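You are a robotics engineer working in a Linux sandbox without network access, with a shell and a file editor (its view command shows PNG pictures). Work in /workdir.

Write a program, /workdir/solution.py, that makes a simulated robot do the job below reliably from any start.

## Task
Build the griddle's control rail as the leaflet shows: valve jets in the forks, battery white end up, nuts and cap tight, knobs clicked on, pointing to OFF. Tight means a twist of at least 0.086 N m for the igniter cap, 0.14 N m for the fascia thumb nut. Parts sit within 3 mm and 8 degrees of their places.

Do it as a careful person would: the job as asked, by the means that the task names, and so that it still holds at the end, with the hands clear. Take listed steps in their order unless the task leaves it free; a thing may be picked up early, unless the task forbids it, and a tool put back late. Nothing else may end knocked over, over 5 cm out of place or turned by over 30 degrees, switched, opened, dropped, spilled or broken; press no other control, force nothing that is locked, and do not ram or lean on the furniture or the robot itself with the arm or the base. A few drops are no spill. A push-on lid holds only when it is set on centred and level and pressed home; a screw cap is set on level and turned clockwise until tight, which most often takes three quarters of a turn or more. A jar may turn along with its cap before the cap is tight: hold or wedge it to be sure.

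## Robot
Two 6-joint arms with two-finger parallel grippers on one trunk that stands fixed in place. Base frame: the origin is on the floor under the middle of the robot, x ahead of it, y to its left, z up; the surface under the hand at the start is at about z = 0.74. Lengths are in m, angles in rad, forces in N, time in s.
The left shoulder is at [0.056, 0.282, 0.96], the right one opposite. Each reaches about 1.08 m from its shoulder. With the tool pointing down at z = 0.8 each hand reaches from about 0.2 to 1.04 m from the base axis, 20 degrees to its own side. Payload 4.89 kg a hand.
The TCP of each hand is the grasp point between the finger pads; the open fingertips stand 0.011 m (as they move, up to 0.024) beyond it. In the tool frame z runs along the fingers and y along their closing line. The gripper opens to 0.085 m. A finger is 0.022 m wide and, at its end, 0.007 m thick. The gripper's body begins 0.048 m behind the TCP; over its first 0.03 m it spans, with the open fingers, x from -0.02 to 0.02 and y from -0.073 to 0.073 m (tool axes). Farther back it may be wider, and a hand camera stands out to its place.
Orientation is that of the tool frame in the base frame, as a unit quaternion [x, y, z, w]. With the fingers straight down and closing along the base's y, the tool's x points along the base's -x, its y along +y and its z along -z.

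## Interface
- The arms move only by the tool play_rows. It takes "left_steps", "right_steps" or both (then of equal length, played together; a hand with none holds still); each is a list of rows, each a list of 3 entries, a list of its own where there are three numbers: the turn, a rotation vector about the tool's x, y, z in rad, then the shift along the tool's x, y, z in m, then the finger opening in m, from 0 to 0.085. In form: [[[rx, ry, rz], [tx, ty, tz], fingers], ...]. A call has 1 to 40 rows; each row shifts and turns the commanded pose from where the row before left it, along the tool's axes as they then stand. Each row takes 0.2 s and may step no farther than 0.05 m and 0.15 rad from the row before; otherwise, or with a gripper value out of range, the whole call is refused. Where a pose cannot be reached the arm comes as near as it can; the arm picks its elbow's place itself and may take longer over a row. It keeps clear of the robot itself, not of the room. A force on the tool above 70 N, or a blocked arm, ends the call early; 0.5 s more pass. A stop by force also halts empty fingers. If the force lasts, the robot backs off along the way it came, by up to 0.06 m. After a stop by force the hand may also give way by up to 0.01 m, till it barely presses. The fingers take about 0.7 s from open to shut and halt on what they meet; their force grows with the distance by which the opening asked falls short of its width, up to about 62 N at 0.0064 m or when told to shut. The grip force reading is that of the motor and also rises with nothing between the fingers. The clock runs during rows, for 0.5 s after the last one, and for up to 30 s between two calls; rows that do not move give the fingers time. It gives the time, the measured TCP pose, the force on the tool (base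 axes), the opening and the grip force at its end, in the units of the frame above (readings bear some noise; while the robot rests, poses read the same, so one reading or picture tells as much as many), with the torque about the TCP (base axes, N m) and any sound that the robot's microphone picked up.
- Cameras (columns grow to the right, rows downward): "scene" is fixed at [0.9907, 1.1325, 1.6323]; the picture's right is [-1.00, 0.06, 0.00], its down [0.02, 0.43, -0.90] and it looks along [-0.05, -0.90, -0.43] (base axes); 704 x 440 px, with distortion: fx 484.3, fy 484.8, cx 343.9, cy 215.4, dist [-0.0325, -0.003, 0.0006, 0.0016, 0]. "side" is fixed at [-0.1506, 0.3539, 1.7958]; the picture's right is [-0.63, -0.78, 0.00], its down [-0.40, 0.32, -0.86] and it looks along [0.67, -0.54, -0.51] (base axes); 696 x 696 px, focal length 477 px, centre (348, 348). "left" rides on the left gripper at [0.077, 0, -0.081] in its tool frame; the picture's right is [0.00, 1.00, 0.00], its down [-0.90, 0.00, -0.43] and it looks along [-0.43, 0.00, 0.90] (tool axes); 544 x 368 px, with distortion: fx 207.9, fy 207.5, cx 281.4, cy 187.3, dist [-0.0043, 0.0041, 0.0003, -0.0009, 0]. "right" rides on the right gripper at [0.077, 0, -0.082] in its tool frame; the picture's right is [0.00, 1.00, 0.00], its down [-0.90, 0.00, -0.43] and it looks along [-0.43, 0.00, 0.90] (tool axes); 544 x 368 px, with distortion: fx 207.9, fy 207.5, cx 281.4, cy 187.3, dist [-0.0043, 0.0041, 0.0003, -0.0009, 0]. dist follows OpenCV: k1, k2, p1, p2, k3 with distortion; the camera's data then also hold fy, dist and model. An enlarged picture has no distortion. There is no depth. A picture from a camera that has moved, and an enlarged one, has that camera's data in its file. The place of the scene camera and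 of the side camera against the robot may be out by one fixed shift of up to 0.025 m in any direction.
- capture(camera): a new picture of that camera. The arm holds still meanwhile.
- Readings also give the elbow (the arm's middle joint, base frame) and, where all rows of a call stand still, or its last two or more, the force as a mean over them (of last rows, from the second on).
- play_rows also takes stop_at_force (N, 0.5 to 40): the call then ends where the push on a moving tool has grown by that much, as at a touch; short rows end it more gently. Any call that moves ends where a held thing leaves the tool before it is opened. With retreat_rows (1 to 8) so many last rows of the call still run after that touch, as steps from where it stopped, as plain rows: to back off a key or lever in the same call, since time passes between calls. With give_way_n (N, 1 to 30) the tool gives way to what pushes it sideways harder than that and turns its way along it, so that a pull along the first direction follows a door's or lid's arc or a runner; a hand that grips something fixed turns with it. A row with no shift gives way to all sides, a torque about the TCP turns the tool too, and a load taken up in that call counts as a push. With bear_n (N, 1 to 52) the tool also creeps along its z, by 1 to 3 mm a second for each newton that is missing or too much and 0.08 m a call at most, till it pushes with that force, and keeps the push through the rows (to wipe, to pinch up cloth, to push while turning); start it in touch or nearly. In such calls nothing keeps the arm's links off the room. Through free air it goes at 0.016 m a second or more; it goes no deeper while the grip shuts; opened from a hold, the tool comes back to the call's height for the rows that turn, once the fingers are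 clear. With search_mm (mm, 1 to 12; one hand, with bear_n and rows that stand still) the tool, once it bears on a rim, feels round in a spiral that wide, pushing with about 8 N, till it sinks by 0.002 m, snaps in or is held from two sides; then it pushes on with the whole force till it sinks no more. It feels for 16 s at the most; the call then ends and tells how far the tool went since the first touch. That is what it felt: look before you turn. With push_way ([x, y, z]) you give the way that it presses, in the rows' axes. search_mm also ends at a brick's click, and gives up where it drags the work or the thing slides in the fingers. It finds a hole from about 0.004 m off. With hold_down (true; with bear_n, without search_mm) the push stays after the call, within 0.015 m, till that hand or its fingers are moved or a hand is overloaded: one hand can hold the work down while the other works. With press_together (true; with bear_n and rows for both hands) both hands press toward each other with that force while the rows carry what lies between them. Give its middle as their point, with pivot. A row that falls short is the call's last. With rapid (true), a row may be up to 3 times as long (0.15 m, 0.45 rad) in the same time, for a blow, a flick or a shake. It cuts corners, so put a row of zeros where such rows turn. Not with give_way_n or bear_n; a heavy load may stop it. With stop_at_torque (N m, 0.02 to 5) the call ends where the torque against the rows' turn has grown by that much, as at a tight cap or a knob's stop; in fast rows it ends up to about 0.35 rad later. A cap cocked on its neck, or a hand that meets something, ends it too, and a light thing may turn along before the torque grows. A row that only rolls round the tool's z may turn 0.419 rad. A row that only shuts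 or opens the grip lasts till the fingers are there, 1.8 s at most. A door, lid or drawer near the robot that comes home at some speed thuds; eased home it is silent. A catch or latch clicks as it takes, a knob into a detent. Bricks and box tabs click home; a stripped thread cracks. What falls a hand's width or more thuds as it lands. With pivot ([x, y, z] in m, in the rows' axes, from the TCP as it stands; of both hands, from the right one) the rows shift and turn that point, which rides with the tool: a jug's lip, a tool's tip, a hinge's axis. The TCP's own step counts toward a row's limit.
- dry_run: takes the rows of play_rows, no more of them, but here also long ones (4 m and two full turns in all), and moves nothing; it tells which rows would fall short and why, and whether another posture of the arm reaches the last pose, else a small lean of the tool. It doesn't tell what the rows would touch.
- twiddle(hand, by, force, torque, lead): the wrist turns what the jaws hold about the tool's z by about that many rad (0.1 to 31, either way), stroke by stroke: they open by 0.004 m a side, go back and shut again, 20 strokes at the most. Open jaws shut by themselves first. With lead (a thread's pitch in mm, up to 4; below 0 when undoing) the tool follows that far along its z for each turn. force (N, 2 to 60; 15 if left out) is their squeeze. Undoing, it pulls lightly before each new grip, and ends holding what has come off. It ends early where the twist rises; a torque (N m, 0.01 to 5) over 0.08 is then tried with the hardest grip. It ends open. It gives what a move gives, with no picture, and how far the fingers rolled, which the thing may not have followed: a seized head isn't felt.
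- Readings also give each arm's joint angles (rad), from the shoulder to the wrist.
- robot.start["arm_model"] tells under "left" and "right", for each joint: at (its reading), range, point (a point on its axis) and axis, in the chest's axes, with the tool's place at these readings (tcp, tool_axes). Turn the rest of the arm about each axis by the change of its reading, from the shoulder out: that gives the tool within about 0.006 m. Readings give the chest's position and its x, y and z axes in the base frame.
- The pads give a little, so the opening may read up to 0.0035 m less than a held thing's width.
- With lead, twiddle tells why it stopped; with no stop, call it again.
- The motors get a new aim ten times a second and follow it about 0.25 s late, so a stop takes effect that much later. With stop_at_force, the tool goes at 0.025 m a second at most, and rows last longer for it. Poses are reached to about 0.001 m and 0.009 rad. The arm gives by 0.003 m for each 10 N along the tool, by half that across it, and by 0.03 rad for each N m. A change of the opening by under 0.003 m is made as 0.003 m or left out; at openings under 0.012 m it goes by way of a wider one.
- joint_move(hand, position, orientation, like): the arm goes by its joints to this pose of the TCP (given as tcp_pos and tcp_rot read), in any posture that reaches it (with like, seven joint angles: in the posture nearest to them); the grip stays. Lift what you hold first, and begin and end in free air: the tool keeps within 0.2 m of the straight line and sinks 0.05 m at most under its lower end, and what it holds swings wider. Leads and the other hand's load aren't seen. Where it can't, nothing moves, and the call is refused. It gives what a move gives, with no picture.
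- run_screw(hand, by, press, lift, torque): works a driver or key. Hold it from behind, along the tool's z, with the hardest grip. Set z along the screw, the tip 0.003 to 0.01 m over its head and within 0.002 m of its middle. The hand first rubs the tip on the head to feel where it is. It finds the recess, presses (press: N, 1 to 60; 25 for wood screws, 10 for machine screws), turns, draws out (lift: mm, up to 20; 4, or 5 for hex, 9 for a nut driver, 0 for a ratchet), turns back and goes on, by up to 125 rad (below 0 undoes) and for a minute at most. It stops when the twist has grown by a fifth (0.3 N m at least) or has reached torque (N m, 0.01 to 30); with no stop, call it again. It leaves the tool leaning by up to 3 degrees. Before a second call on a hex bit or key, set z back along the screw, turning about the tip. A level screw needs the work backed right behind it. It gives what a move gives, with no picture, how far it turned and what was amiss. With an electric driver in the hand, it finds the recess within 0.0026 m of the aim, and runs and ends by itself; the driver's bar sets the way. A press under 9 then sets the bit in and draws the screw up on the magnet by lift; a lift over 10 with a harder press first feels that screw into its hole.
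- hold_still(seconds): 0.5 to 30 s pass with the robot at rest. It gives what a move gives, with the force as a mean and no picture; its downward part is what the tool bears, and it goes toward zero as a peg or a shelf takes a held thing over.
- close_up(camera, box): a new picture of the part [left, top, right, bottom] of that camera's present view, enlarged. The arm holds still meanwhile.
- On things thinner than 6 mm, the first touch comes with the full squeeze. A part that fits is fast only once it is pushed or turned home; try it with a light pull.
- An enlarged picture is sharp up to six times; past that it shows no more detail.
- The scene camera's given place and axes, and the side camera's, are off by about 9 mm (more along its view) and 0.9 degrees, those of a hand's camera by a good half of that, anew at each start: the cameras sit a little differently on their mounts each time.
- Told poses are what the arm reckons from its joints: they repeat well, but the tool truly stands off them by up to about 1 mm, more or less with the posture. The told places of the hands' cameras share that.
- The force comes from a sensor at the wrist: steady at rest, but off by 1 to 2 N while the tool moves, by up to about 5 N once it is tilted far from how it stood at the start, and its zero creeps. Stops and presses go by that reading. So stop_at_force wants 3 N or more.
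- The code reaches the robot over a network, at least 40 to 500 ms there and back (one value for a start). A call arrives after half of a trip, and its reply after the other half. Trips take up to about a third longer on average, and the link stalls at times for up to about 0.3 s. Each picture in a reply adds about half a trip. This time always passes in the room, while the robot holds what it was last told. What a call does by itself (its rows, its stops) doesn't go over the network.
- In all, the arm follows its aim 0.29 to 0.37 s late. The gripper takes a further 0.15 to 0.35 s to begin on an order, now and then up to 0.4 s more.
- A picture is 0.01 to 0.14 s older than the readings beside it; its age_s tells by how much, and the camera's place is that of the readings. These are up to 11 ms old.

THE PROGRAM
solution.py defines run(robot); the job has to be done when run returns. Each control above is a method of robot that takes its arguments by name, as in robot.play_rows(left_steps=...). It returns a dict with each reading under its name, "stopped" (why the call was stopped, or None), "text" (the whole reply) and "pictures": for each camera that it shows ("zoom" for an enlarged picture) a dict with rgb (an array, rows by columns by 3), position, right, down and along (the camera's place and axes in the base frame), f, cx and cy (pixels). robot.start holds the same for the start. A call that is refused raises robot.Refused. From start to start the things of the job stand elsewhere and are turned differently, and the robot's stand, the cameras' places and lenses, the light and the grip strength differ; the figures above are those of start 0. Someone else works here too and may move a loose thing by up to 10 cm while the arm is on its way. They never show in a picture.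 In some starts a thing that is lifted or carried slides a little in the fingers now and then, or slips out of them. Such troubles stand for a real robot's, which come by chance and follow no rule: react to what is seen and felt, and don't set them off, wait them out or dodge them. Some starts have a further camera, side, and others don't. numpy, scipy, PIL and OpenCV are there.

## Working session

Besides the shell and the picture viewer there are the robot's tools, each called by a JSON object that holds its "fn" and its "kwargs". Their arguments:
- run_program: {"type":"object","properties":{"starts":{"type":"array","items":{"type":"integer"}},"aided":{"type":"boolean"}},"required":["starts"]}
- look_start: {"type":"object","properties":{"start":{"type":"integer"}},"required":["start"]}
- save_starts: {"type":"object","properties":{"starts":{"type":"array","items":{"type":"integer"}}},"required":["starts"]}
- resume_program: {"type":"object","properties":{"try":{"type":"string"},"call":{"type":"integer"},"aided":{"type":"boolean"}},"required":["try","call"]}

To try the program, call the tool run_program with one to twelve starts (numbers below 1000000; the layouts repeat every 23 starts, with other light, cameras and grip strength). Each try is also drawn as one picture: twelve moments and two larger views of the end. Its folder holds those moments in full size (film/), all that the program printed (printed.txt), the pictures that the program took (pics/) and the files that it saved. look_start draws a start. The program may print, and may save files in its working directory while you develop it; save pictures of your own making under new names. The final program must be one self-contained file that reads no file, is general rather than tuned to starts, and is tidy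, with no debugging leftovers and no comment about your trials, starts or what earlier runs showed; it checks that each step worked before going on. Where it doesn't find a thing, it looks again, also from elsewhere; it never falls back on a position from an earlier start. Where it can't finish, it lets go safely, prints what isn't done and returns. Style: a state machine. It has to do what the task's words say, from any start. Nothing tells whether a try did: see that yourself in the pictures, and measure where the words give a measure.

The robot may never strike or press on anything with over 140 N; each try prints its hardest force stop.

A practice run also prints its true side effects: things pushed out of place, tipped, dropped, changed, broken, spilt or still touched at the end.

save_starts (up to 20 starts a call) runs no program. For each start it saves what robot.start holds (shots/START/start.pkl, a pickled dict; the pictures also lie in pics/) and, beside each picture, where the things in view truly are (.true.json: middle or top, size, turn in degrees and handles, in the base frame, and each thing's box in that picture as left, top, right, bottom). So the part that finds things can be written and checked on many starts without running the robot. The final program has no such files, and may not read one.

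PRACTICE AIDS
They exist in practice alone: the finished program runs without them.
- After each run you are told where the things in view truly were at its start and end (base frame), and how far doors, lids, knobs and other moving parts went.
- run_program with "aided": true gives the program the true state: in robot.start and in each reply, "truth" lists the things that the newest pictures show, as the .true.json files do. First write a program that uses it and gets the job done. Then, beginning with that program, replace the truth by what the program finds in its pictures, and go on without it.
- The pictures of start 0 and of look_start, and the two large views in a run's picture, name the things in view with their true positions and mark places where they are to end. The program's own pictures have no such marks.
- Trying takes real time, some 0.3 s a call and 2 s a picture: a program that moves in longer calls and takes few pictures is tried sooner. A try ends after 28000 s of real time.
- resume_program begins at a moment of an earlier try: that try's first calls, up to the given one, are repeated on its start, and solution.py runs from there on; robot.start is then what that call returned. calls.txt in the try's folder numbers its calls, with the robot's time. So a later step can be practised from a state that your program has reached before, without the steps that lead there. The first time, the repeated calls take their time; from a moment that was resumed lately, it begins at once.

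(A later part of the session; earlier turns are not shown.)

```bash
cd /workdir; cat dev/src/75_handle.py dev/src/77_haul.py dev/src/80_assemble.py dev/src/90_job.py
```

```text
# --------------------------------------------------------------------------
# Picking parts up and setting them down
# --------------------------------------------------------------------------

def refind(part, views, bench):
    """Corrects a loose part's pose by new views. Where they do not show it about as it lay, it is forgotten."""
    shape, frame = part.body
    others = bench.bodies(without=[part])
    freedom = slack(1e-4 if abs(frame[2, 2]) > 0.9999 else 0.03, 0.2, 0.005, 0.0006)
    reaches = (9, 6) * (shape is FASCIA) + (4, 3, 2, 1.3, 0.8, 0.6)
    found = Part(part.kind, fit(shape, frame, views, freedom, reaches, np.eye(3), others))
    found.score = verdict(found, [Chart(view, bench, others) for view in views], bench, others)
    trace("refound", describe(found), 1000 * (found.centre - part.centre))  #dev
    snap("refound", views[0], [found.body])  #dev
    if found.score < FAIR_SCORE:
        bench.loose.remove(part)
        raise Setback(f"the {part.kind.name} is not where it was")
    if not part.kind.period:
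        found.frame[:3, :3] = swing(frame[:3, 2], found.frame[:3, 2]) @ frame[:3, :3]
    part.frame = found.frame


def pick_up(crew, move):
    """Looks at the part once more from just above it, takes it and lifts it."""
    arm, part, grip, bench = move.arm, move.part, move.grip, crew.bench
    arm.opening = opening_for(grip.width, move.margin)
    crew.travel(arm, backed(part.frame @ grip.tool, STANDOFF))
    refind(part, [arm.look(part.kind.shape.surround(part.frame, 0.02))], bench)
    tool = part.frame @ grip.tool
    arm.go(backed(tool, STANDOFF - 0.005))
    if arm.touch(tool, 5, step=0.005):
        arm.go(backed(tool, STANDOFF))
        bench.loose.remove(part)
        raise Setback(f"the fingers met something on the way to the {part.kind.name}")
    arm.follow([tool])
    arm.set_fingers(0)
    bench.loose.remove(part)
    trace("shut", grip.width, arm.width)  #dev
    if not grip.width - 4.5 * MM < arm.width < grip.width + 2 * MM:
        arm.set_fingers(opening_for(max(grip.width, arm.width), move.margin))
        arm.go(backed(tool, STANDOFF))
        raise Setback(f"the fingers did not close well on the {part.kind.name}")
    arm.held = Part(part.kind, inverse(grip.tool))
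    arm.go(shifted(tool, 0.03 * Z), step=0.012)


def measure_hold(arm, view):
    """Finds how the held part really sits between the fingers, in which it may have slid and turned."""
    held, tool = arm.held, view.tool
    keep("hold", view=view, kind=held.kind.name, frame=held.frame)  #dev
    shape, centre = held.kind.shape, carry(tool, held.centre)
    spin = 0.01 if held.kind.name in ("valve", "fascia") else 0.1

    def trial(pitch, slide, give):
        guess = pose(turn(tool[:3, 1], pitch), centre - slide * Z) @ pose(None, -centre) @ tool @ held.frame
        frame = fit(shape, guess, [view], np.array([0.01, give, spin, 0.003, 0.0006, 0.003]), axes=tool[:3, :3])
        return Part(held.kind, frame, edge_support(shape, frame, [view]))

    slides, pitches = np.arange(0, 0.0125, 0.003), np.array([0, 1, -1, 2, -2]) * 0.006 / shape.radius
    straight = max((trial(0, slide, 0.006) for slide in slides), key=lambda part: part.score)
    askew = max((trial(pitch, slide, 0.06) for pitch in pitches for slide in slides), key=lambda part: part.score)
    best = askew if askew.score > straight.score + 0.06 else straight
    if best.score < 0.4:
        raise Setback(f"the {held.kind.name} is not seen between the fingers")
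    offset = likeliest_offset(best.centre - centre, unit(best.centre - view.eye), 40e-6 / shape.radius)
    for p in (straight, askew): trace("hold", round(p.score, 2), p is best, tw(pose(None, held.centre), pose(tool[:3, :3].T @ p.frame[:3, :3] @ held.frame[:3, :3].T, carry(inverse(tool), p.centre))), (1000 * offset @ tool[:3, :3]).round(2) if p is best else "")  #dev
    arm.held = Part(held.kind, inverse(tool) @ shifted(best.frame, centre + offset - best.centre))


def likeliest_offset(seen, sight, range_doubt):
    """One picture tells little along its line of sight. A small offset is taken as it is, a large one as a slide down."""
    across = np.linalg.norm(np.cross(seen, sight))
    expected = np.diag(np.array([0.7 * MM, 0.7 * MM, max(0.7 * MM, 2 * (across - MM))]) ** 2)
    return expected @ np.linalg.solve(expected + range_doubt ** 2 * np.outer(sight, sight), seen)


def check_hold(arm):
    measure_hold(arm, arm.look(arm.held.kind.shape.surround(arm.tool @ arm.held.frame, 0.015)))


def let_go(arm, margin, retreat=STANDOFF):
    """Opens the fingers and draws them back. Returns the part as it was left."""
    part = Part(arm.held.kind, arm.tool @ arm.held.frame)
    arm.set_fingers(opening_for(arm.width + MM, margin))
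    arm.held = None
    arm.go(backed(arm.aim, retreat), step=0.025)
    return part


def put_down(crew, arm, target):
    """Sets the held part down at a free place."""
    crew.travel(arm, shifted(target @ inverse(arm.held.frame), 0.03 * Z))
    check_hold(arm)
    tool = aligned(arm, target)
    arm.go(shifted(tool, 0.025 * Z))
    if arm.touch(shifted(tool, 0.004 * Z), 4, step=0.005):
        arm.go(shifted(tool, 0.03 * Z))
        raise Setback("the spot for setting a part down is not free")
    arm.touch(shifted(tool, -0.004 * Z), 3, step=0.001)
    part = let_go(arm, MARGINS[0])
    part.frame = shifted(target, (part.centre - carry(target, part.kind.shape.centre)) * [1, 1, 0])
    crew.bench.loose.append(part)


def aligned(arm, target):
    """The tool pose that has the held part at the target; a round part's own spin is left out."""
    frame = arm.held.frame
    if not arm.held.kind.period:
        now = arm.aim @ frame
        target = pose(swing(now[:3, 2], target[:3, 2]) @ now[:3, :3], target[:3, 3])
    return target @ inverse(frame)

# --------------------------------------------------------------------------
# Where one hand cannot reach the fascia's middle, both hands bring it nearer: their shut fingers
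# lean forward and press on its ends
# --------------------------------------------------------------------------

HAUL_LIFT, HAUL_GAP, HAUL_PRESS = 18 * MM, 6 * MM, 14
SHUT_FINGERS = block("black", (-11, 11), (-7.4, 7.4), (-6, fingertip(0) / MM)).corners


@dataclass
class Haul:
    """Each hand's pose in the fascia's frame, and the fascia's poses on the way and at the end."""
    part: Part
    holds: list
    way: list
    target: np.ndarray


def end_holds(arm, frame, bench):
    """The poses, in the fascia's frame, at which a hand's shut fingertips meet the end on its side."""
    facing = np.sign(frame[1, 1])
    end = facing * arm.side
    holds = []
    for forward, outward, azimuth in sorted(itertools.product(np.arange(0, 1, 0.12), (0.08, 0.33), np.arange(4)),
                                            key=lambda angles: angles[0] + angles[1] + 0.1 * (angles[2] % 2)):
        hold = pose(turn(X, -end * outward) @ turn(Y, -facing * forward) @ turn(Z, azimuth * np.pi / 2) @ TOOL_DOWN,
                    (0, end * FASCIA_END, 0.02))
        for _ in range(3):
            corners = carry(frame @ hold, SHUT_FINGERS)
            hold = shifted(hold, (1.2 * MM - np.min(corners[:, 2] - bench.ground(corners, 3 * MM))) * Z)
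            corners = carry(hold, SHUT_FINGERS) - FASCIA_UNDERSIDE * Z
            cut = np.array([a + (b - a) * a[2] / (a[2] - b[2]) for a in corners for b in corners if a[2] < 0 < b[2]])
            if not len(cut):
                break
            inner = cut[end * cut[:, 1] < np.min(end * cut[:, 1]) + 0.3 * MM]
            middle = (inner[:, 0].min() + inner[:, 0].max()) / 2
            hold = shifted(hold, (0.04 * frame[2, 0] - middle, end * FASCIA_END - inner[0, 1], 0))
        else:
            holds.append(hold)
    return holds


def beside(tool, frame, distance):
    """A hand's pose moved outward, along the fascia."""
    return shifted(tool, distance * frame[:3, 1] * np.sign((tool - frame)[:3, 3] @ frame[:3, 1]))


def haul_way(start, target):
    """Up, across and down. The fascia keeps whatever lean it has until it is let go."""
    yaw = angle_about(Z, start[:3, 1], target[:3, 1])
    end = pose(turn(Z, yaw) @ start[:3, :3], target[:3, 3])
    end = shifted(end, (target[2, 3] - FASCIA.lowest(end)) * Z)
    level = max(FASCIA.lowest(start), target[2, 3] - BOARD_HEIGHT) + HAUL_LIFT
    return [start] + [shifted(frame, (level - FASCIA.lowest(frame)) * Z) for frame in (start, end)] + [end]


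def plan_haul(planner):
    """The shortest haul to where one hand can take the fascia; failing that, one that brings it nearer."""
    crew, room, start = planner.crew, planner.room, planner.part.frame
    bench = crew.bench
    holds = [[hold for hold in end_holds(arm, start, bench) if all(room.takes_shut(arm, tool, MARGINS[1]) for tool in (
        start @ hold, beside(start @ hold, start, HAUL_GAP), shifted(beside(start @ hold, start, HAUL_GAP), 0.05 * Z)))]
             for arm in crew.arms]
    if start[2, 2] < 0.9 or not all(holds):
        return None
    rotation = bench.rail[:3, :3] @ turn(Z, np.pi * (start[1, 1] < 0))
    targets = [pose(rotation, place)
               for place in Grid(bench.board, (0.087, 0.145), (-0.3, 0.3), 0.01).points[:, ::2].reshape(-1, 3)]
    ready = (target for target in sorted(targets, key=lambda target: gap(target, start))
             if all(planner.direct(shifted(target, offset), MARGINS[0]) for offset in (0.004 * X, -0.004 * X)))
    nearer = sorted((target for target in targets
                     if planner.remoteness(target[:3, 3]) < planner.remoteness(start[:3, 3]) - 0.015),
                    key=lambda target: planner.remoteness(target[:3, 3]))
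    for target in itertools.chain(ready, nearer):
        way = haul_way(start, target)
        frames = [way[-1]] + [blend(way[1], way[2], share) for share in np.linspace(1, 0.1, 6)]
        if all(room.off_things(FASCIA, frame, 6 * MM) >= 6 * MM for frame in [target] + frames):
            chosen = [next((hold for hold in choice if all(room.takes_shut(arm, tool, MARGINS[0]) for tool in (
                beside(way[-1] @ hold, way[-1], HAUL_GAP), *(frame @ hold for frame in frames)))), None)
                      for arm, choice in zip(crew.arms, holds)]
            if all(hold is not None for hold in chosen):
                return Haul(planner.part, chosen, way, target)
    return None


def carry_out(crew, haul):
    """Sets both hands at the fascia's ends, carries it between them and draws them off."""
    part, bench, views = haul.part, crew.bench, []
    for arm, hold in zip(crew.arms, haul.holds):
        arm.opening = 0.0
        crew.travel(arm, shifted(beside(part.frame @ hold, part.frame, HAUL_GAP), 0.05 * Z), alone=not views)
        views.append(arm.look(ball(carry(part.frame, hold[:3, 3] * [0, 0.85, 0]), 0.09)))
    refind(part, views, bench)
    way = haul_way(part.frame, haul.target)
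    for arm, hold in zip(crew.arms, haul.holds):
        tool = beside(part.frame @ hold, part.frame, HAUL_GAP)
        arm.go(shifted(tool, 0.04 * Z))
        if arm.touch(shifted(tool, 0.002 * Z), 6, step=0.005):
            raise Setback("the fingers met something beside the fascia")
        arm.follow([tool])
    crew.play_both([arm.line(arm.aim, part.frame @ hold, 1) * 2 for arm, hold in zip(crew.arms, haul.holds)])
    frames = [way[0]] * 5
    for start, end, step in zip(way, way[1:], (0.006, 0.016, 0.005)):
        frames += crew.arms[0].line(start, end, max(step, gap(start, end) / 20))
    bench.loose.remove(part)
    crew.play_both([[frame @ inverse(way[0]) @ arm.aim for frame in frames] for arm in crew.arms],
                   bear_n=HAUL_PRESS, press_together=True)
    crew.play_both([[beside(arm.aim, way[-1], share * 0.012) for share in (0.3, 0.6, 1, 1)] for arm in crew.arms])
    crew.play_both([[shifted(arm.aim, share * 0.06 * Z) for share in (0.3, 0.6, 1)] for arm in crew.arms])
    part.frame = haul.target
    bench.loose.append(part)

# --------------------------------------------------------------------------
# Putting parts in their places
# --------------------------------------------------------------------------

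SEATED, SLIDING_FORCE = 2 * MM, 10


def check_assembly(crew):
    """Looks at both ends of the rail and at its middle, to know how it stands before the fascia goes on."""
    bench, views = crew.bench, []
    for y in (0.12, -0.12):
        point = carry(bench.rail, (0, y, 0.06))
        views += crew.close_views(point, 0.085, count=1)
    track_assembly(bench, views, bench.rail[:3, 3], slack(1e-4, 0.02, 0.005, 0.001), (5, 3, 2, 1.3, 0.8, 0.6))


def present(crew, move):
    """Holds the part beside and above its seat, measures both in one picture, and returns the seat."""
    arm, bench, kind, seat = move.arm, crew.bench, move.part.kind, move.target
    tool = seat @ inverse(arm.held.frame)
    aside = -0.09 * seat[:3, 0] if kind.name == "fascia" else -0.03 * tool[:3, 0]
    hover = shifted(tool, (kind.entry + HOVER) * Z + aside)
    hover[:3, 3] = arm.kinematics.drawn_in(hover[:3, 3], hover[:3, 2])[0]
    crew.travel(arm, hover)
    view = arm.look(kind.shape.surround(arm.tool @ arm.held.frame, 0.012), ball(seat[:3, 3] + 0.01 * Z, 0.04))
    measure_hold(arm, view)
    held, before = (kind.shape, view.tool @ arm.held.frame), bench.rail
    snap("present", view, bench.assembly() + [held])  #dev
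    seat = track_assembly(bench, [view], seat[:3, 3], slack(1e-4, 0.0005, 0.003, 0.001), (4, 3, 2, 1.3, 0.8, 0.6),
                          [held]) @ seat
    move.target = bench.rail @ inverse(before) @ move.target
    if kind.name != "fascia":
        shape, frame = counterpart(bench, seat)
        others = [held] + [body for body in bench.assembly() if body[1] is not frame]
        lifted = [(shape, shifted(frame, (seat - move.target)[:3, 3]))]
        motion = displacement(lifted, pose(None, seat[:3, 3]), [view], slack(1e-4, 1e-4, 0.001, 1e-5), (1.3, 0.8, 0.6), others)
        trace("counterpart", tw(seat, motion @ seat))  #dev
        seat = motion @ seat
    snap("present", view, bench.assembly() + [held])  #dev
    return seat


def counterpart(bench, seat):
    """The body that a part meets at its seat: a valve or the barrel, or else the rail."""
    below = [part for part in bench.fitted if part.kind.name in ("valve", "barrel")
             and np.linalg.norm((part.frame - seat)[:2, 3]) < 0.01]
    return below[0].body if below else (RAIL, bench.rail)


def height_over(arm, seat):
    return float(((arm.tool @ arm.held.frame)[:3, 3] - seat[:3, 3]) @ Z)


def lower(arm, seat, depth, force=4):
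    """Brings the held part over its seat and down until it touches, or to that height above the seat."""
    tool = aligned(arm, seat)
    arm.go(shifted(tool, max(arm.aim[2, 3] - tool[2, 3], 0) * Z))
    arm.go(shifted(tool, (arm.held.kind.entry + 0.006) * Z))
    arm.follow([shifted(tool, (arm.held.kind.entry + 0.005) * Z)])
    return arm.touch(shifted(tool, depth * Z), force, step=0.002)


def is_down(arm, seat, height=SEATED):
    """Whether the held part is as low as that over its seat. One that seems too high may only have slid in the fingers."""
    if height_over(arm, seat) > height:
        check_hold(arm)
    trace("height", hh(arm, seat))  #dev
    return height_over(arm, seat) < height


def slide_home(arm, seat):
    """Lets a part slide down to its seat, feeling for the way in where it has to."""
    lower(arm, seat, -3 * MM)
    trace("touch", hh(arm, seat))  #dev
    arm.bear(SLIDING_FORCE, rows=5)
    if not is_down(arm, seat):
        arm.bear(SLIDING_FORCE, search_mm=4)
        arm.bear(SLIDING_FORCE, rows=5)
    arm.bear(2, rows=5)
    return is_down(arm, seat)


def drop_in(arm, seat):
    """Feeds the battery into the barrel as far as the fingers allow."""
    drop = arm.held.kind.drop
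    if lower(arm, seat, drop) and not is_down(arm, seat, drop + 8 * MM):
        arm.bear(5, search_mm=3)
        arm.bear(2, rows=5)
    return is_down(arm, seat, drop + 8 * MM)


def screw_home(arm, seat):
    """Sets a nut or the cap on its thread and turns it tight."""
    nut = arm.held.kind.name == "nut"
    lower(arm, seat, -3 * MM)
    trace("touch", hh(arm, seat))  #dev
    arm.bear(5, rows=4)
    trace("bear", hh(arm, seat))  #dev
    snap("on", arm.look(ball(seat[:3, 3], 0.04)), [])  #dev
    truth_of(arm.robot, arm.held.kind.name)  #dev
    arm.bear(2, rows=4)
    for _ in range(5):
        arm.twiddle(by=6.3, force=15, torque=0.19 if nut else 0.12, lead=1.0 if nut else 2.0)
        trace("twiddled", hh(arm, seat))  #dev
        snap("tw", arm.look(ball(seat[:3, 3], 0.04)), [])  #dev
        truth_of(arm.robot, arm.held.kind.name)  #dev
        if arm.reply["stopped"]:
            break
    return True


def click_home(arm, seat):
    """Presses a knob onto its stem until it clicks."""
    lower(arm, seat, -3 * MM)
    trace("touch", hh(arm, seat))  #dev
    for force in (10, 20, 30, 40, 50):
        arm.bear(force, rows=6)
        trace("bear", force, hh(arm, seat))  #dev
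        if "click" in arm.reply["text"]:
            break
    arm.bear(2, rows=8)
    trace("bear", hh(arm, seat))  #dev
    return True


SEATINGS = {"barrel": slide_home, "valve": slide_home, "fascia": slide_home, "nut": screw_home, "battery": drop_in,
            "cap": screw_home, "knob": click_home}


def check_seated(crew, arm, kind, seat):
    """Looks at a part that has just been let go. True if it sits in its place."""
    shape, others = kind.shape, crew.bench.bodies()
    view = arm.look(shape.surround(seat, 0.02))
    frame = fit(shape, seat, [view], slack(0.02, 0.05, 0.002, 0.002), others=others)
    score = edge_support(shape, frame, [view], others)
    trace("after", round(score, 2), tw(seat, frame))  #dev
    snap("after", view, [(shape, frame)] + crew.bench.assembly())  #dev
    truth_of(arm.robot, kind.name, "rail")  #dev
    return score > FAIR_SCORE and gap(frame, seat) < 2.5 * MM and np.linalg.norm(turn_between(seat, frame)) < 0.1


# --------------------------------------------------------------------------
# The job
# --------------------------------------------------------------------------

MOST_SETBACKS, MOST_ATTEMPTS, MOST_MOVES = 7, 3, 8


class Job:
    """The state machine. Each state is a method that returns the next one; a setback leads to recover."""

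    def __init__(self, robot):
        self.robot, self.crew = robot, Crew(robot)
        self.move = self.seat = None
        self.setbacks = self.attempts = self.moves = 0  # since a part was last fitted

    def run(self):
        state = self.look_round
        while state is not None:
            trace("STATE", state.__name__)  #dev
            try:
                state = state()
            except (Setback, self.robot.Refused) as setback:
                print(f"{state.__name__}: {setback}")
                trace("SETBACK", setback)  #dev
                self.setbacks += 1
                state = self.recover if self.setbacks <= MOST_SETBACKS else self.give_up

    def undone(self):
        bench = self.crew.bench
        return [kind for kind in KINDS.values() if bench is None or bench.open_seats(kind)]

    def look_round(self):
        crew, views = self.crew, self.crew.survey()
        if crew.bench is None:
            crew.find_bench(views)
        else:
            find_assembly(crew.bench, views)
        crew.take_stock(views, thorough=self.setbacks > 1)
        for p in crew.bench.loose: trace("HAVE", describe(p))  #dev
        truth_of(self.robot, "")  #dev
        return self.choose

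    def choose(self):
        if not self.undone():
            return self.finish
        self.moves, self.attempts = self.moves + 1, 0
        if self.moves > MOST_MOVES + self.setbacks:
            raise Setback("moving parts about leads nowhere")
        self.move = plan_step(self.crew, self.undone()[0])
        trace("MOVE", describe(self.move.part), isinstance(self.move, Move) and (self.move.arm.hand, self.move.final, self.move.margin), self.move.target[:3, 3])  #dev
        return self.haul if isinstance(self.move, Haul) else self.pick

    def haul(self):
        carry_out(self.crew, self.move)
        return self.choose

    def pick(self):
        move = self.move
        if move.part.kind.name == "fascia":
            before = self.crew.bench.rail
            check_assembly(self.crew)
            move.target = self.crew.bench.rail @ inverse(before) @ move.target
        pick_up(self.crew, move)
        return self.line_up if move.final else self.set_down

    def set_down(self):
        put_down(self.crew, self.move.arm, self.move.target)
        return self.choose

    def line_up(self):
        self.seat = present(self.crew, self.move)
        return self.fasten

    def fasten(self):
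        arm, kind = self.move.arm, self.move.part.kind
        if SEATINGS[kind.name](arm, self.seat):
            return self.release
        self.attempts += 1
        if self.attempts == MOST_ATTEMPTS:
            raise Setback(f"the {kind.name} does not go into its place")
        arm.go(shifted(aligned(arm, self.seat), (kind.entry + HOVER) * Z), step=0.006)
        return self.line_up

    def release(self):
        move = self.move
        let_go(move.arm, MARGINS[1])
        ok = check_seated(self.crew, move.arm, move.part.kind, self.seat)
        trace("DONE", move.part.kind.name, ok)  #dev
        self.crew.bench.fitted.append(Part(move.part.kind, move.target))
        save_state(self.crew, f"state{len(self.crew.bench.fitted)}.pk")  #dev
        self.setbacks = self.moves = 0
        return self.choose

    def recover(self):
        """Lifts the hands, puts back what they still hold, and looks round anew."""
        self.free_hands()
        return self.look_round

    def free_hands(self):
        reply = self.robot.hold_still(seconds=0.5)
        for arm in self.crew.arms:
            arm.resync(reply)
            if arm.held:
                arm.set_fingers(0)
                if arm.width < self.move.grip.width - 6 * MM:
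                    arm.held = None
            if arm.tool[2, 3] < HIGH_LEVEL - 0.06:
                arm.go(arm.raised(arm.aim, arm.aim[2, 3] + 0.05), step=0.01)
            if arm.held:
                put_down(self.crew, arm, self.move.part.frame)

    def finish(self):
        for arm in self.crew.arms:
            self.crew.park(arm)
        print("The control rail is built.")

    def give_up(self):
        try:
            self.free_hands()
            for arm in self.crew.arms:
                self.crew.park(arm)
        except (Setback, self.robot.Refused) as setback:
            print(f"give_up: {setback}")
        print("Not done: " + ", ".join(kind.name for kind in self.undone()))


def run(robot):
    robot = Logged(robot)  #dev
    Job(robot).run()
```

```bash
cd /workdir; cat dev/exp/devlog.py dev/exp/none.py dev/ed.py dev/lg.sh dev/sh.py dev/lib.py; ls dev dev/exp runs | head -120; df -h /workdir | tail -1; nproc; free -g
```

```text
# ---- dev only ----
import pickle, time as _time, os as _os
np.set_printoptions(precision=4, suppress=True, linewidth=200)
_log=open('log.txt','w',buffering=1); _n=[0]
def trace(*a): print(f'[{_n[0]}]',*[round(float(x),4) if isinstance(x,(float,np.floating)) else x for x in a],file=_log)
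def tw(a,b): return np.r_[np.degrees(turn_between(a,b)),1000*(b[:3,3]-a[:3,3])].round(2)
def describe(p):
    if p is None: return 'none'
    return f"{p.kind.name} {np.round(p.centre*1000,1)} yaw {np.degrees(np.arctan2(p.frame[1,0],p.frame[0,0])):.1f} tilt {np.degrees(p.tilt):.1f} s {p.score:.2f}"
class Logged:
    def __init__(s,r): s.r=r; s.start=r.start; s.Refused=r.Refused; s.truth=r.start.get('truth'); s.pics=0
    def __getattr__(s,name):
        f=getattr(s.r,name)
        def g(**k):
            _n[0]+=1; r=f(**k)
            if 'truth' in r: s.truth=r['truth']
            h=k.get('hand') or k.get('camera') or ('left' if 'left_steps' in k else 'right')
            o={a:b for a,b in k.items() if not a.endswith('_steps') and a not in('hand','camera')}
            if name in('close_up','capture'): trace('   *',name,h,f"t={r.get('time')}"); return r
            loud=name!='play_rows' or o or r['stopped']
            txt=' | '.join(l for l in r['text'].splitlines() if l and not l.startswith(('left_','right_','time','chest','truth','left joints allow','right joints allow')))
            trace('   >' if loud else '   .',name if name!='play_rows' else len(k.get(h+'_steps',[])),h[0],o or '',np.round(np.array(r[h+'_tcp_pos'])*1000,1),'F',np.round(r[h+'_ft_force'],1),'M',np.round(r[h+'_moment'],2),'w',r[h+'_opening'],txt[:500])
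            return r
        return g
def save_state(crew,name='state.pk',**more):
    b=crew.bench
    pickle.dump(dict(rail=b.rail,span=b.table_span,loose=[(p.kind.name,p.frame) for p in b.loose],fitted=[(p.kind.name,p.frame) for p in b.fitted],
        cams=[(a.camera.mount,a.camera.correction,a.camera.gains,a.camera.focal,a.camera.middle,a.camera.size) for a in crew.arms],kin=[a.kinematics.__dict__ for a in crew.arms],call=_n[0],**more),open(name,'wb'))
    trace('SAVED',name)
def load_state(robot,path):
    s=pickle.load(open(path,'rb')); crew=Crew.__new__(Crew); crew.arms=[]; crew.surveys=1
    rep=robot.hold_still(seconds=0.5)
    for h,c,k in zip(HANDS,s['cams'],s['kin']):
        a=Arm.__new__(Arm); a.robot,a.hand,a.reply=robot,h,rep; a.kinematics=Kinematics.__new__(Kinematics); a.kinematics.__dict__=k
        a.aim,a.doubt,a.opening,a.side,a.held=a.tool,1.0,min(a.width,WIDE_OPEN),(1 if h=='left' else -1),None
        a.camera=Camera.__new__(Camera); a.camera.mount,a.camera.correction,a.camera.gains,a.camera.focal,a.camera.middle,a.camera.size=c; crew.arms.append(a)
    b=crew.bench=Bench.__new__(Bench); b.rail,b.table_span=s['rail'],s['span']
    b.loose=[Part(KINDS[n],f) for n,f in s['loose']]; b.fitted=[Part(KINDS[n],f) for n,f in s['fitted']]
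    _n[0]=s['call']+1
    return crew,s
def snap(name,view,items):
    im=view.rgb.copy()
    for k,(shape,frame) in enumerate(items):
        e=Edges.of(shape,frame,view,items[:k]+items[k+1:]).seek(0.7*MM)
        for p,s in zip(e.pixels,e.support()): cv2.circle(im,tuple(np.round(p*16).astype(int)),14,(0,255,0) if s>0.5 else (255,0,255),-1,cv2.LINE_AA,4)
    cv2.imwrite(f'{name}_{_n[0]}.jpg',im[...,::-1])
def truth_of(robot,*names):
    trace('truth',[(t['name'],t['centre'],t.get('yaw'),t.get('tilt'),t.get('foot_top_z')) for t in robot.truth or [] if any(n in t['name'] for n in names)])
def hh(arm,seat): return round(1000*height_over(arm,seat),2), (1000*((arm.tool@arm.held.frame)[:2,3]-seat[:2,3])).round(2), np.degrees(turn_between(seat,arm.tool@arm.held.frame)).round(2)

def keep(name,view,**k):
    c=view.camera
    pickle.dump(dict(png=cv2.imencode('.png',view.rgb)[1],told=view.told,focal=view.focal,middle=view.middle,opening=view.opening,cam=(c.mount,c.correction,c.gains,c.focal,c.middle,c.size),**k),open(f'{name}_{_n[0]}.pk','wb'))

def sub(f,a,b,n=1):
    f='/workdir/dev/src/'+f
    s=open(f).read(); assert s.count(a)>=1,(f,a); assert n==0 or s.count(a)==n,(f,a,s.count(a)); open(f,'w').write(s.replace(a,b))
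def between(f,a,b):
    s=open('/workdir/dev/src/'+f).read(); i=s.index(a); j=s.index(b,i) if b else len(s); return s[i:j]
def rep(f,a,b,new): sub(f,between(f,a,b),new)
#!/bin/bash
# lg.sh RUN FROM_REGEX [N] [WIDTH]: filtered log
awk -v p="$2" '$0~p{f=1} f' /workdir/runs/$1/log.txt | grep -v '^\[[0-9]*\]    [.*]' | grep -v 'STATE\|SAVED\|truth' | sed 's/; the commanded pose.*//; s/, .push_way.: \[[^]]*\]//; s/head pan, tilt: \[[^]]*\]//; s/the force on the tool changed by as much as was asked/touch/; s/array//g' | tr -s ' ' | cut -c1-${4:-330} | head -${3:-60}
import cv2,numpy as np,sys
cols=int(sys.argv[1]); sc=float(sys.argv[2]); ims=[cv2.resize(cv2.imread(f),(int(544*sc),int(368*sc)),interpolation=cv2.INTER_AREA) for f in sys.argv[3:]]
for i,f in zip(ims,sys.argv[3:]): cv2.putText(i,f.split('/')[-1][:-4],(3,14),0,0.45,(0,255,255),1)
while len(ims)%cols: ims.append(ims[0]*0)
cv2.imwrite('/tmp/m.png',np.vstack([np.hstack(ims[k:k+cols]) for k in range(0,len(ims),cols)]))
"""dev helpers: loads the sources into this namespace"""
import glob as _g, pickle, time, sys
for _f in sorted(_g.glob('/workdir/dev/src/*.py')):
    exec(compile(open(_f).read(), _f, 'exec'))
np.set_printoptions(precision=4, suppress=True, linewidth=160)
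def load(n):
    d=pickle.load(open(f'/workdir/data/{n}.pkl','rb')); s=d['start']
    cams={h:Camera(s['pictures'][h],pose(Rotation.from_quat(s[h+'_tcp_rot']).as_matrix(),s[h+'_tcp_pos'])) for h in HANDS}
    for v in d['views']: v['view']=View(v['picture'],cams[v['hand']],v['opening'])
    d['cams']=cams
    return d
def tile(ims,cols,out='/tmp/m.png',scale=1.0,labels=None):
    ims=[cv2.resize(np.ascontiguousarray(i),None,fx=scale,fy=scale,interpolation=cv2.INTER_AREA if scale<1 else cv2.INTER_CUBIC) for i in ims]
    H=max(i.shape[0] for i in ims);W=max(i.shape[1] for i in ims)
    o=np.zeros(((len(ims)+cols-1)//cols*H,cols*W,3),np.uint8)
    for k,i in enumerate(ims):
        if labels: cv2.putText(i,str(labels[k]),(3,14),0,0.45,(255,255,0),1)
        o[k//cols*H:k//cols*H+i.shape[0],k%cols*W:k%cols*W+i.shape[1]]=i
    cv2.imwrite(out,o[:,:,::-1])
def overlay(view,items,zoom=1,others=()):
    im=cv2.resize(view.rgb,None,fx=zoom,fy=zoom,interpolation=cv2.INTER_CUBIC) if zoom!=1 else view.rgb.copy()
    for shape,frame in items:
        e=Edges.of(shape,frame,view,others).seek(0.7*MM)
        for p,s in zip((e.pixels+0.5)*zoom-0.5,e.support()):
            cv2.circle(im,tuple(np.round(p*16).astype(int)),16,(0,255,0) if s>0.5 else (255,0,255),-1,cv2.LINE_AA,4)
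    return im
def load_cal(n):
    d=load(n); q,cal=pickle.load(open('/workdir/data/cal.pk','rb'))
    for h in HANDS: d['cams'][h].correction=cal[n,h]
    return d
def hulls(view,shape,frame,im=None):
    im=view.rgb.copy() if im is None else im
    for s in shape.solids:
        p,z=view.project(carry(frame,s.corners))
        if z.min()>0.005: cv2.polylines(im,[cv2.convexHull(np.round(p).astype(np.int32))],True,(0,255,0),1)
    return im
def load2(n):
    d=load(n); cal=pickle.load(open('/workdir/data/cal2.pk','rb'))
    for h in HANDS: _,d['cams'][h].correction,d['cams'][h].gains=cal[n,h]
    d['rail']=pose(None,[*cal[n,'right'][0][:2,3],0.752]); return d
def tw(a,b): return np.r_[np.degrees(turn_between(a,b)),1000*(b[:3,3]-a[:3,3])].round(2)
def trace(*a): pass
def describe(p): return p and f"{p.kind.name} {np.round(p.centre*1000,1)} yaw {np.degrees(np.arctan2(p.frame[1,0],p.frame[0,0])):.1f} tilt {np.degrees(p.tilt):.1f} s {p.score:.2f}"
import json as _json
def snap(*a): pass
def run_views(run,state):
    """views of a run's zoom pictures (in order), with the calibration of a saved state"""
    s=pickle.load(open(state,'rb')); cams=[]
    for c in s['cams']:
        cam=Camera.__new__(Camera); cam.mount,cam.correction,cam.gains,cam.focal,cam.middle,cam.size=c; cams.append(cam)
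    return s,cams,sorted(_g.glob(f'/workdir/runs/{run}/pics/*_zoom.png'))
def view_of(path,cam,opening):
    j=_json.load(open(path[:-4]+'.json')); j['rgb']=cv2.imread(path)[...,::-1]; return View(j,cam,opening)
def run_pics(run,state='state1.pk'):
    """{call number: (path, camera)} of a run's zoom pictures, and the state"""
    s,cams,paths=run_views(run,f'/workdir/runs/{run}/{state}')
    log=[l for l in open(f'/workdir/runs/{run}/log.txt')]; out={}; k=0; w={'l':.085,'r':.085}
    import re
    for l in log:
        m=re.match(r'\[(\d+)\]    [.>] \S+ ([lr]) .* w ([\d.]+)',l)
        if m: w[m[2]]=float(m[3])
        m=re.match(r'\[(\d+)\]    \* close_up (\w+)',l)
        if m: out[int(m[1])]=(paths[k],cams[m[2]=='right'],w[m[2][0]]); k+=1
    return (lambda n: view_of(*out[n])),s
def keep(*a,**k): pass
def kept(path):
    d=pickle.load(open(path,'rb')); cam=Camera.__new__(Camera); cam.mount,cam.correction,cam.gains,cam.focal,cam.middle,cam.size=d['cam']; T=d['told']
    d['view']=View(dict(rgb=cv2.imdecode(d['png'],1),right=T[:3,0],down=T[:3,1],along=T[:3,2],position=T[:3,3],f=d['focal'],cx=d['middle'][0]+.5,cy=d['middle'][1]+.5),cam,d['opening']); return d
dev:
_a.py
_b.py
_c.py
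_d.py
_e.py
_f.py
_g.py
_h.py
_i.py
_j.py
_k.py
_l.py
_m.py
_n.py
_o.py
_p.py
_q.py
_r.py
_s.py
_t.py
base0.py
build.sh
dimfit.py
ed.py
exp
lg.sh
lib.py
models0.py
mont.py
sh.py
src

dev/exp:
collect.py
devlog.py
e1.py
e2.py
e3.py
e4.py
e5.py
none.py

runs:
003_start0
004_start0
005_start0
006_start0
007_start0
007_start14
007_start3
008_start0
008_start11
008_start14
008_start17
008_start19
008_start3
009_start0
009_start16
010_start0
011_start0
012_start0
013_start0
014_start0
014_start1
014_start2
/dev/vda        252G  2.2G   79G   3% /
2
               total        used        free      shared  buff/cache   available
Mem:               3           0           3           0           0           3
Swap:              0           0           0
```

```bash
cd /workdir; grep -n 'DONE\|STATE fasten' runs/014_start2/log.txt | cut -c1-100; sed -n '/^\[372\]/,/^\[392\]/p' runs/014_start2/log.txt | cut -c1-520 | grep -v truth | head -60
```

```text
232:[175] STATE fasten
248:[184] DONE barrel True
269:[193] STATE fasten
285:[202] DONE valve True
308:[213] STATE fasten
324:[222] DONE valve True
345:[231] STATE fasten
371:[244] STATE fasten
392:[256] DONE valve True
436:[280] STATE fasten
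452:[289] DONE valve True
479:[304] STATE fasten
495:[313] DONE fascia True
516:[322] STATE fasten
553:[342] DONE nut True
575:[352] STATE fasten
612:[372] DONE nut True
634:[382] STATE fasten
657:[393] STATE fasten
675:[403] DONE battery False
696:[412] STATE fasten
725:[428] DONE cap True
746:[437] STATE fasten
770:[450] DONE knob True
791:[459] STATE fasten
815:[472] DONE knob True
836:[481] STATE fasten
860:[494] DONE knob True
881:[503] STATE fasten
905:[516] DONE knob True
[372]    * close_up left t=None
[372] after 0.81 [ 0.1  -0.09 -0.03  0.21 -0.1  -0.32]
[372] DONE nut True
[372] SAVED state8.pk
[372] STATE choose
[372] MOVE battery [707.8 -99.1 777.4] yaw -5.2 tilt 0.0 s 0.86 ('right', True, 0.004) [ 0.7941 -0.1144  0.7957]
[372] STATE pick
[373]    . 16 l  [ 479.3  599.9 1048. ] F [ 0.1 -0.2  0.9] M [0.02 0.01 0.  ] w 0.0416 head pan, tilt: [-0.119, 0.775]
[374]    . 14 r  [707.4 -99.2 876.9] F [ 0.4  0.3 -0.2] M [-0.04  0.04 -0.02] w 0.0248 head pan, tilt: [-0.119, 0.775]
[375]    * close_up right t=None
[375] refound battery [707.6 -99.1 777.4] yaw -8.9 tilt 0.0 s 0.87 [-0.1684 -0.0589 -0.0846]
[376]    . 2 r  [708.  -99.9 872.7] F [0.6 0.2 0.3] M [-0.05  0.09 -0.04] w 0.0248 head pan, tilt: [-0.119, 0.775]
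[377]    > 13 r {'stop_at_force': 5} [708.1 -99.7 812.6] F [-0.2  0.8  0.6] M [-0.11 -0.03 -0.01] w 0.0248 head pan, tilt: [-0.119, 0.775]
[378]    . 2 r  [708.2 -99.7 812.7] F [0.1 0.5 0.5] M [-0.07  0.02  0.  ] w 0.0248 head pan, tilt: [-0.119, 0.775]
[379]    . 1 r  [708.2 -99.7 812.7] F [0.1 0.9 0.7] M [-0.15  0.01 -0.02] w 0.014 head pan, tilt: [-0.119, 0.775]
[379] shut 0.0141 0.014
[380]    . 4 r  [707.6 -99.8 842.6] F [-0.1  0.8 -0.1] M [-0.13  0.   -0.04] w 0.014 head pan, tilt: [-0.119, 0.775]
[380] STATE line_up
[381]    . 6 r  [ 823.  -107.8  926.4] F [-0.5  0.4  0.2] M [-0.06 -0.08 -0.02] w 0.014 head pan, tilt: [-0.119, 0.775]
[382]    * close_up right t=None
[382] hold 0.52 False [ 0.03  0.01  0.01 -0.    0.25  1.45]
[382] hold 0.56 True [ -0.24 -13.35  -1.51   1.08  -0.15   3.34]
[382] track 0.74 [ 0.    0.   -0.   -0.2   0.8   0.53]
[382] counterpart [ 0.   -0.    0.   -0.67 -0.02 -0.  ]
[382] STATE fasten
[383]    . 3 r  [ 803.1 -111.6  926.7] F [ 0.4  1.3 -0.3] M [-0.18  0.04  0.  ] w 0.014 head pan, tilt: [-0.119, 0.775]
[384]    . 2 r  [ 802.8 -111.4  913.6] F [ 0.6  0.9 -0.3] M [-0.14  0.07 -0.01] w 0.014 head pan, tilt: [-0.119, 0.775]
[385]    . 2 r  [ 803.  -111.5  912.6] F [0.5 0.8 0.3] M [-0.13  0.06 -0.01] w 0.014 head pan, tilt: [-0.119, 0.775]
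[386]    > 20 r {'stop_at_force': 4} [ 803.  -111.3  903.8] F [0.2 0.1 0.4] M [-0.05  0.02 -0.05] w 0.014 head pan, tilt: [-0.119, 0.775] | stopped in row 8 (right hand): the force on the tool changed by as much as was asked; the commanded pose now lies on the row's line, as far along as the tool got
[387]    * close_up right t=None
[387] hold 0.45 False [ 0.01 -0.    0.22  0.02 -0.07  0.25]
[387] hold 0.49 True [-0.07 13.63  0.03  0.16 -0.09 -0.  ]
[387] height (45.95, array([-5.63, -2.17]), array([-3.21, 13.26,  1.22]))
[388]    > 3 r {'bear_n': 5, 'push_way': [-0.2311, 0.00579, 0.97291], 'search_mm': 3} [ 805.2 -111.   895.7] F [1.  0.8 0.3] M [-0.08 -0.1  -0.01] w 0.014 the right tool went since the first touch: [0.0021, 0.0003, -0.0077] | head pan, tilt: [-0.119, 0.775] | stopped in row 3 (right hand): it sank and bears again, or is held from two sides; the commanded pose is now the measured one
[389]    > 5 r {'bear_n': 2, 'push_way': [-0.22127, 0.00534, 0.9752]} [ 805.5 -111.   895.3] F [1.1 0.4 2.6] M [-0.1  -0.01 -0.04] w 0.014 head pan, tilt: [-0.119, 0.775]
[390]    * close_up right t=None
[390] hold 0.5 True [ 0.03  0.01 -0.12 -1.33 -0.09  5.32]
[390] hold 0.53 False [ 0.07 12.4  -0.42  0.38 -0.03 -0.05]
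[390] height (31.85, array([-2.53, -1.77]), array([-3.06, 12.83,  1.23]))
[391]    . 9 r  [ 792.  -113.4  935.8] F [ 0.   0.5 -0.6] M [-0.08  0.01 -0.04] w 0.014 head pan, tilt: [-0.119, 0.775]
[391] STATE line_up
[392]    . 2 r  [ 822.7 -105.7  935.7] F [-0.7  0.6  0. ] M [-0.09 -0.1  -0.02] w 0.014 head pan, tilt: [-0.119, 0.775]
```

```bash
cd /workdir; sed -n '/^\[428\]/,/^\[475\]/p' runs/014_start2/log.txt | cut -c1-480 | grep -v 'truth\|   [.*] ' | head -60
```

```text
[428] after 0.82 [ 0.2  -0.01 -0.16  0.37 -0.52  2.13]
[428] DONE cap True
[428] SAVED state10.pk
[428] STATE choose
[428] MOVE knob [ 662.  -520.   765.4] yaw -57.7 tilt 0.0 s 0.80 ('right', True, 0.004) [0.7938 0.0323 0.8327]
[428] STATE pick
[430] refound knob [ 662.  -519.9  765.3] yaw -57.6 tilt 0.0 s 0.79 [-0.077   0.1663 -0.117 ]
[432]    > 13 r {'stop_at_force': 5} [ 662.4 -519.7  786.1] F [-0.2  1.3  0.3] M [-0.18 -0.03  0.  ] w 0.0356 head pan, tilt: [-0.119, 0.775]
[434] shut 0.024 0.024
[435] STATE line_up
[437] hold 0.66 True [ 0.08 -0.   -1.96 -0.02  0.35  0.74]
[437] hold 0.67 False [ 0.07  0.04 -1.87  0.49  0.36 -0.17]
[437] track 0.74 [-0.   -0.    0.   -0.16  0.11 -0.1 ]
[437] counterpart [ 0.   -0.   -0.   -0.05 -0.34 -0.  ]
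[437] STATE fasten
[441]    > 15 r {'stop_at_force': 4} [793.8  31.3 884.4] F [ 0.3  0.2 -0.9] M [-0.04  0.04 -0.05] w 0.024 head pan, tilt: [-0.119, 0.775] | stopped in row 6 (right hand): the force on the tool changed by as much as was asked; the commanded pose now lies on the row's line, as far along as the tool got
[441] touch (18.09, array([ 0.36, -0.53]), array([-0.19, -0.23,  0.06]))
[442]    > 6 r {'bear_n': 10, 'push_way': [0.00403, 0.00194, 0.99999]} [793.4  31.7 867.8] F [-1.5 -0.7 11. ] M [-0.09 -0.03 -0.02] w 0.024 head pan, tilt: [-0.119, 0.775]
[442] bear 10 (1.5, array([ 0.03, -0.06]), array([-0.08, -0.34,  0.06]))
[443]    > 6 r {'bear_n': 20, 'push_way': [0.006, -0.0001, 0.99998]} [793.7  31.6 867.7] F [-0.8 -1.7 20. ] M [-0.14  0.04 -0.02] w 0.024 head pan, tilt: [-0.119, 0.775]
[443] bear 20 (1.4, array([ 0.33, -0.16]), array([-0.08, -0.34,  0.06]))
[444]    > 6 r {'bear_n': 30, 'push_way': [0.006, -0.0001, 0.99998]} [793.5  31.3 866.6] F [-3.  -2.4 29.9] M [-0.23  0.1  -0.01] w 0.024 head pan, tilt: [-0.119, 0.775] | heard: snap
[444] bear 30 (0.3, array([ 0.13, -0.46]), array([-0.08, -0.34,  0.06]))
[445]    > 6 r {'bear_n': 40, 'push_way': [0.006, -0.0001, 0.99998]} [793.6  31.5 865.6] F [-6.  -4.1 40.1] M [-0.24  0.1  -0.03] w 0.024 head pan, tilt: [-0.119, 0.775]
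[445] bear 40 (-0.7, array([ 0.36, -0.26]), array([-0.09, -0.57,  0.06]))
[446]    > 6 r {'bear_n': 50, 'push_way': [0.01, -0.00016, 0.99995]} [793.8  31.6 865.6] F [-7.7 -5.4 51. ] M [-0.26  0.23 -0.02] w 0.024 head pan, tilt: [-0.119, 0.775]
[446] bear 50 (-0.7, array([ 0.63, -0.16]), array([-0.09, -0.69,  0.06]))
[447]    > 8 r {'bear_n': 2, 'push_way': [0.012, -0.00019, 0.99993]} [794.   31.5 865.7] F [2.9 0.1 1.4] M [-0.07 -0.24 -0.02] w 0.024 head pan, tilt: [-0.119, 0.775]
[447] bear (-0.6, array([ 0.63, -0.26]), array([-0.08, -0.34,  0.18]))
[447] STATE release
[450] after 0.75 [ 0.1   0.11 -1.14 -0.26 -0.01  0.81]
[450] DONE knob True
[450] SAVED state11.pk
[450] STATE choose
[450] MOVE knob [ 702.9 -329.9  765.5] yaw 48.3 tilt 0.0 s 0.80 ('right', True, 0.004) [ 0.7937 -0.0326  0.8327]
[450] STATE pick
[452] refound knob [ 703.3 -329.3  765.4] yaw 49.0 tilt 0.0 s 0.77 [ 0.4203  0.5885 -0.0831]
[454]    > 12 r {'stop_at_force': 5} [ 702.6 -329.7  785.4] F [-0.3 -0.3  0.6] M [ 0.06 -0.06 -0.01] w 0.0356 head pan, tilt: [-0.119, 0.775]
[456] shut 0.0241 0.024
[457] STATE line_up
[459] hold 0.69 True [ 0.1   0.   -1.2   0.01  0.49  1.21]
[459] hold 0.69 False [ 0.08 -0.27 -1.47  0.66  0.49  0.07]
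[459] track 0.65 [ 0.   -0.    0.   -0.08 -0.07  0.7 ]
[459] counterpart [ 0.   -0.    0.   -0.55 -0.33 -0.  ]
[459] STATE fasten
[463]    > 15 r {'stop_at_force': 4} [793.5 -33.9 884.6] F [ 0.3  0.8 -0.2] M [-0.11  0.   -0.04] w 0.024 head pan, tilt: [-0.119, 0.775] | stopped in row 8 (right hand): the force on the tool changed by as much as was asked; the commanded pose now lies on the row's line, as far along as the tool got
[463] touch (17.03, array([ 0.73, -0.31]), array([ 0.2 , -0.25, -0.24]))
[464]    > 6 r {'bear_n': 10, 'push_way': [0.00281, -0.00664, 0.99997]} [793.4 -33.6 868.1] F [0.3 0.3 8.5] M [-0.13  0.07 -0.02] w 0.024 head pan, tilt: [-0.119, 0.775]
[464] bear 10 (0.54, array([0.71, 0.04]), array([ 0.29, -0.39, -0.24]))
[465]    > 6 r {'bear_n': 20, 'push_way': [0.00441, -0.00897, 0.99995]} [793.7 -33.5 867.9] F [-0.6 -1.2 19.9] M [-0.12  0.14 -0.03] w 0.024 head pan, tilt: [-0.119, 0.775]
[465] bear 20 (0.34, array([1.09, 0.19]), array([ 0.38, -0.52, -0.24]))
[466]    > 6 r {'bear_n': 30, 'push_way': [0.006, -0.01131, 0.99992]} [793.9 -33.5 867.7] F [-3.1 -2.3 28.9] M [-0.18  0.16 -0.03] w 0.024 head pan, tilt: [-0.119, 0.775]
[466] bear 30 (0.14, array([1.41, 0.1 ]), array([ 0.23, -0.72, -0.27]))
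[467]    > 6 r {'bear_n': 40, 'push_way': [0.01031, -0.0101, 0.9999]} [793.9 -33.6 865.9] F [-6.  -3.6 39.4] M [-0.26  0.19 -0.07] w 0.024 head pan, tilt: [-0.119, 0.775] | heard: snap
[467] bear 40 (-1.66, array([ 1.38, -0.13]), array([ 0.  , -0.68,  0.09]))
[468]    > 6 r {'bear_n': 50, 'push_way': [0.01107, -0.00613, 0.99992]} [793.9 -33.5 865.9] F [-5.9 -4.  49.9] M [-0.38  0.24 -0.05] w 0.024 head pan, tilt: [-0.119, 0.775]
[468] bear 50 (-1.66, array([ 1.52, -0.05]), array([-0.04, -0.91,  0.21]))
[469]    > 8 r {'bear_n': 2, 'push_way': [0.01501, -0.00685, 0.99986]} [794.3 -33.8 866. ] F [2.8 0.  2.1] M [-0.11 -0.12 -0.01] w 0.024 head pan, tilt: [-0.119, 0.775]
[469] bear (-1.56, array([ 1.59, -0.22]), array([ 0.18, -0.37,  0.21]))
[469] STATE release
```

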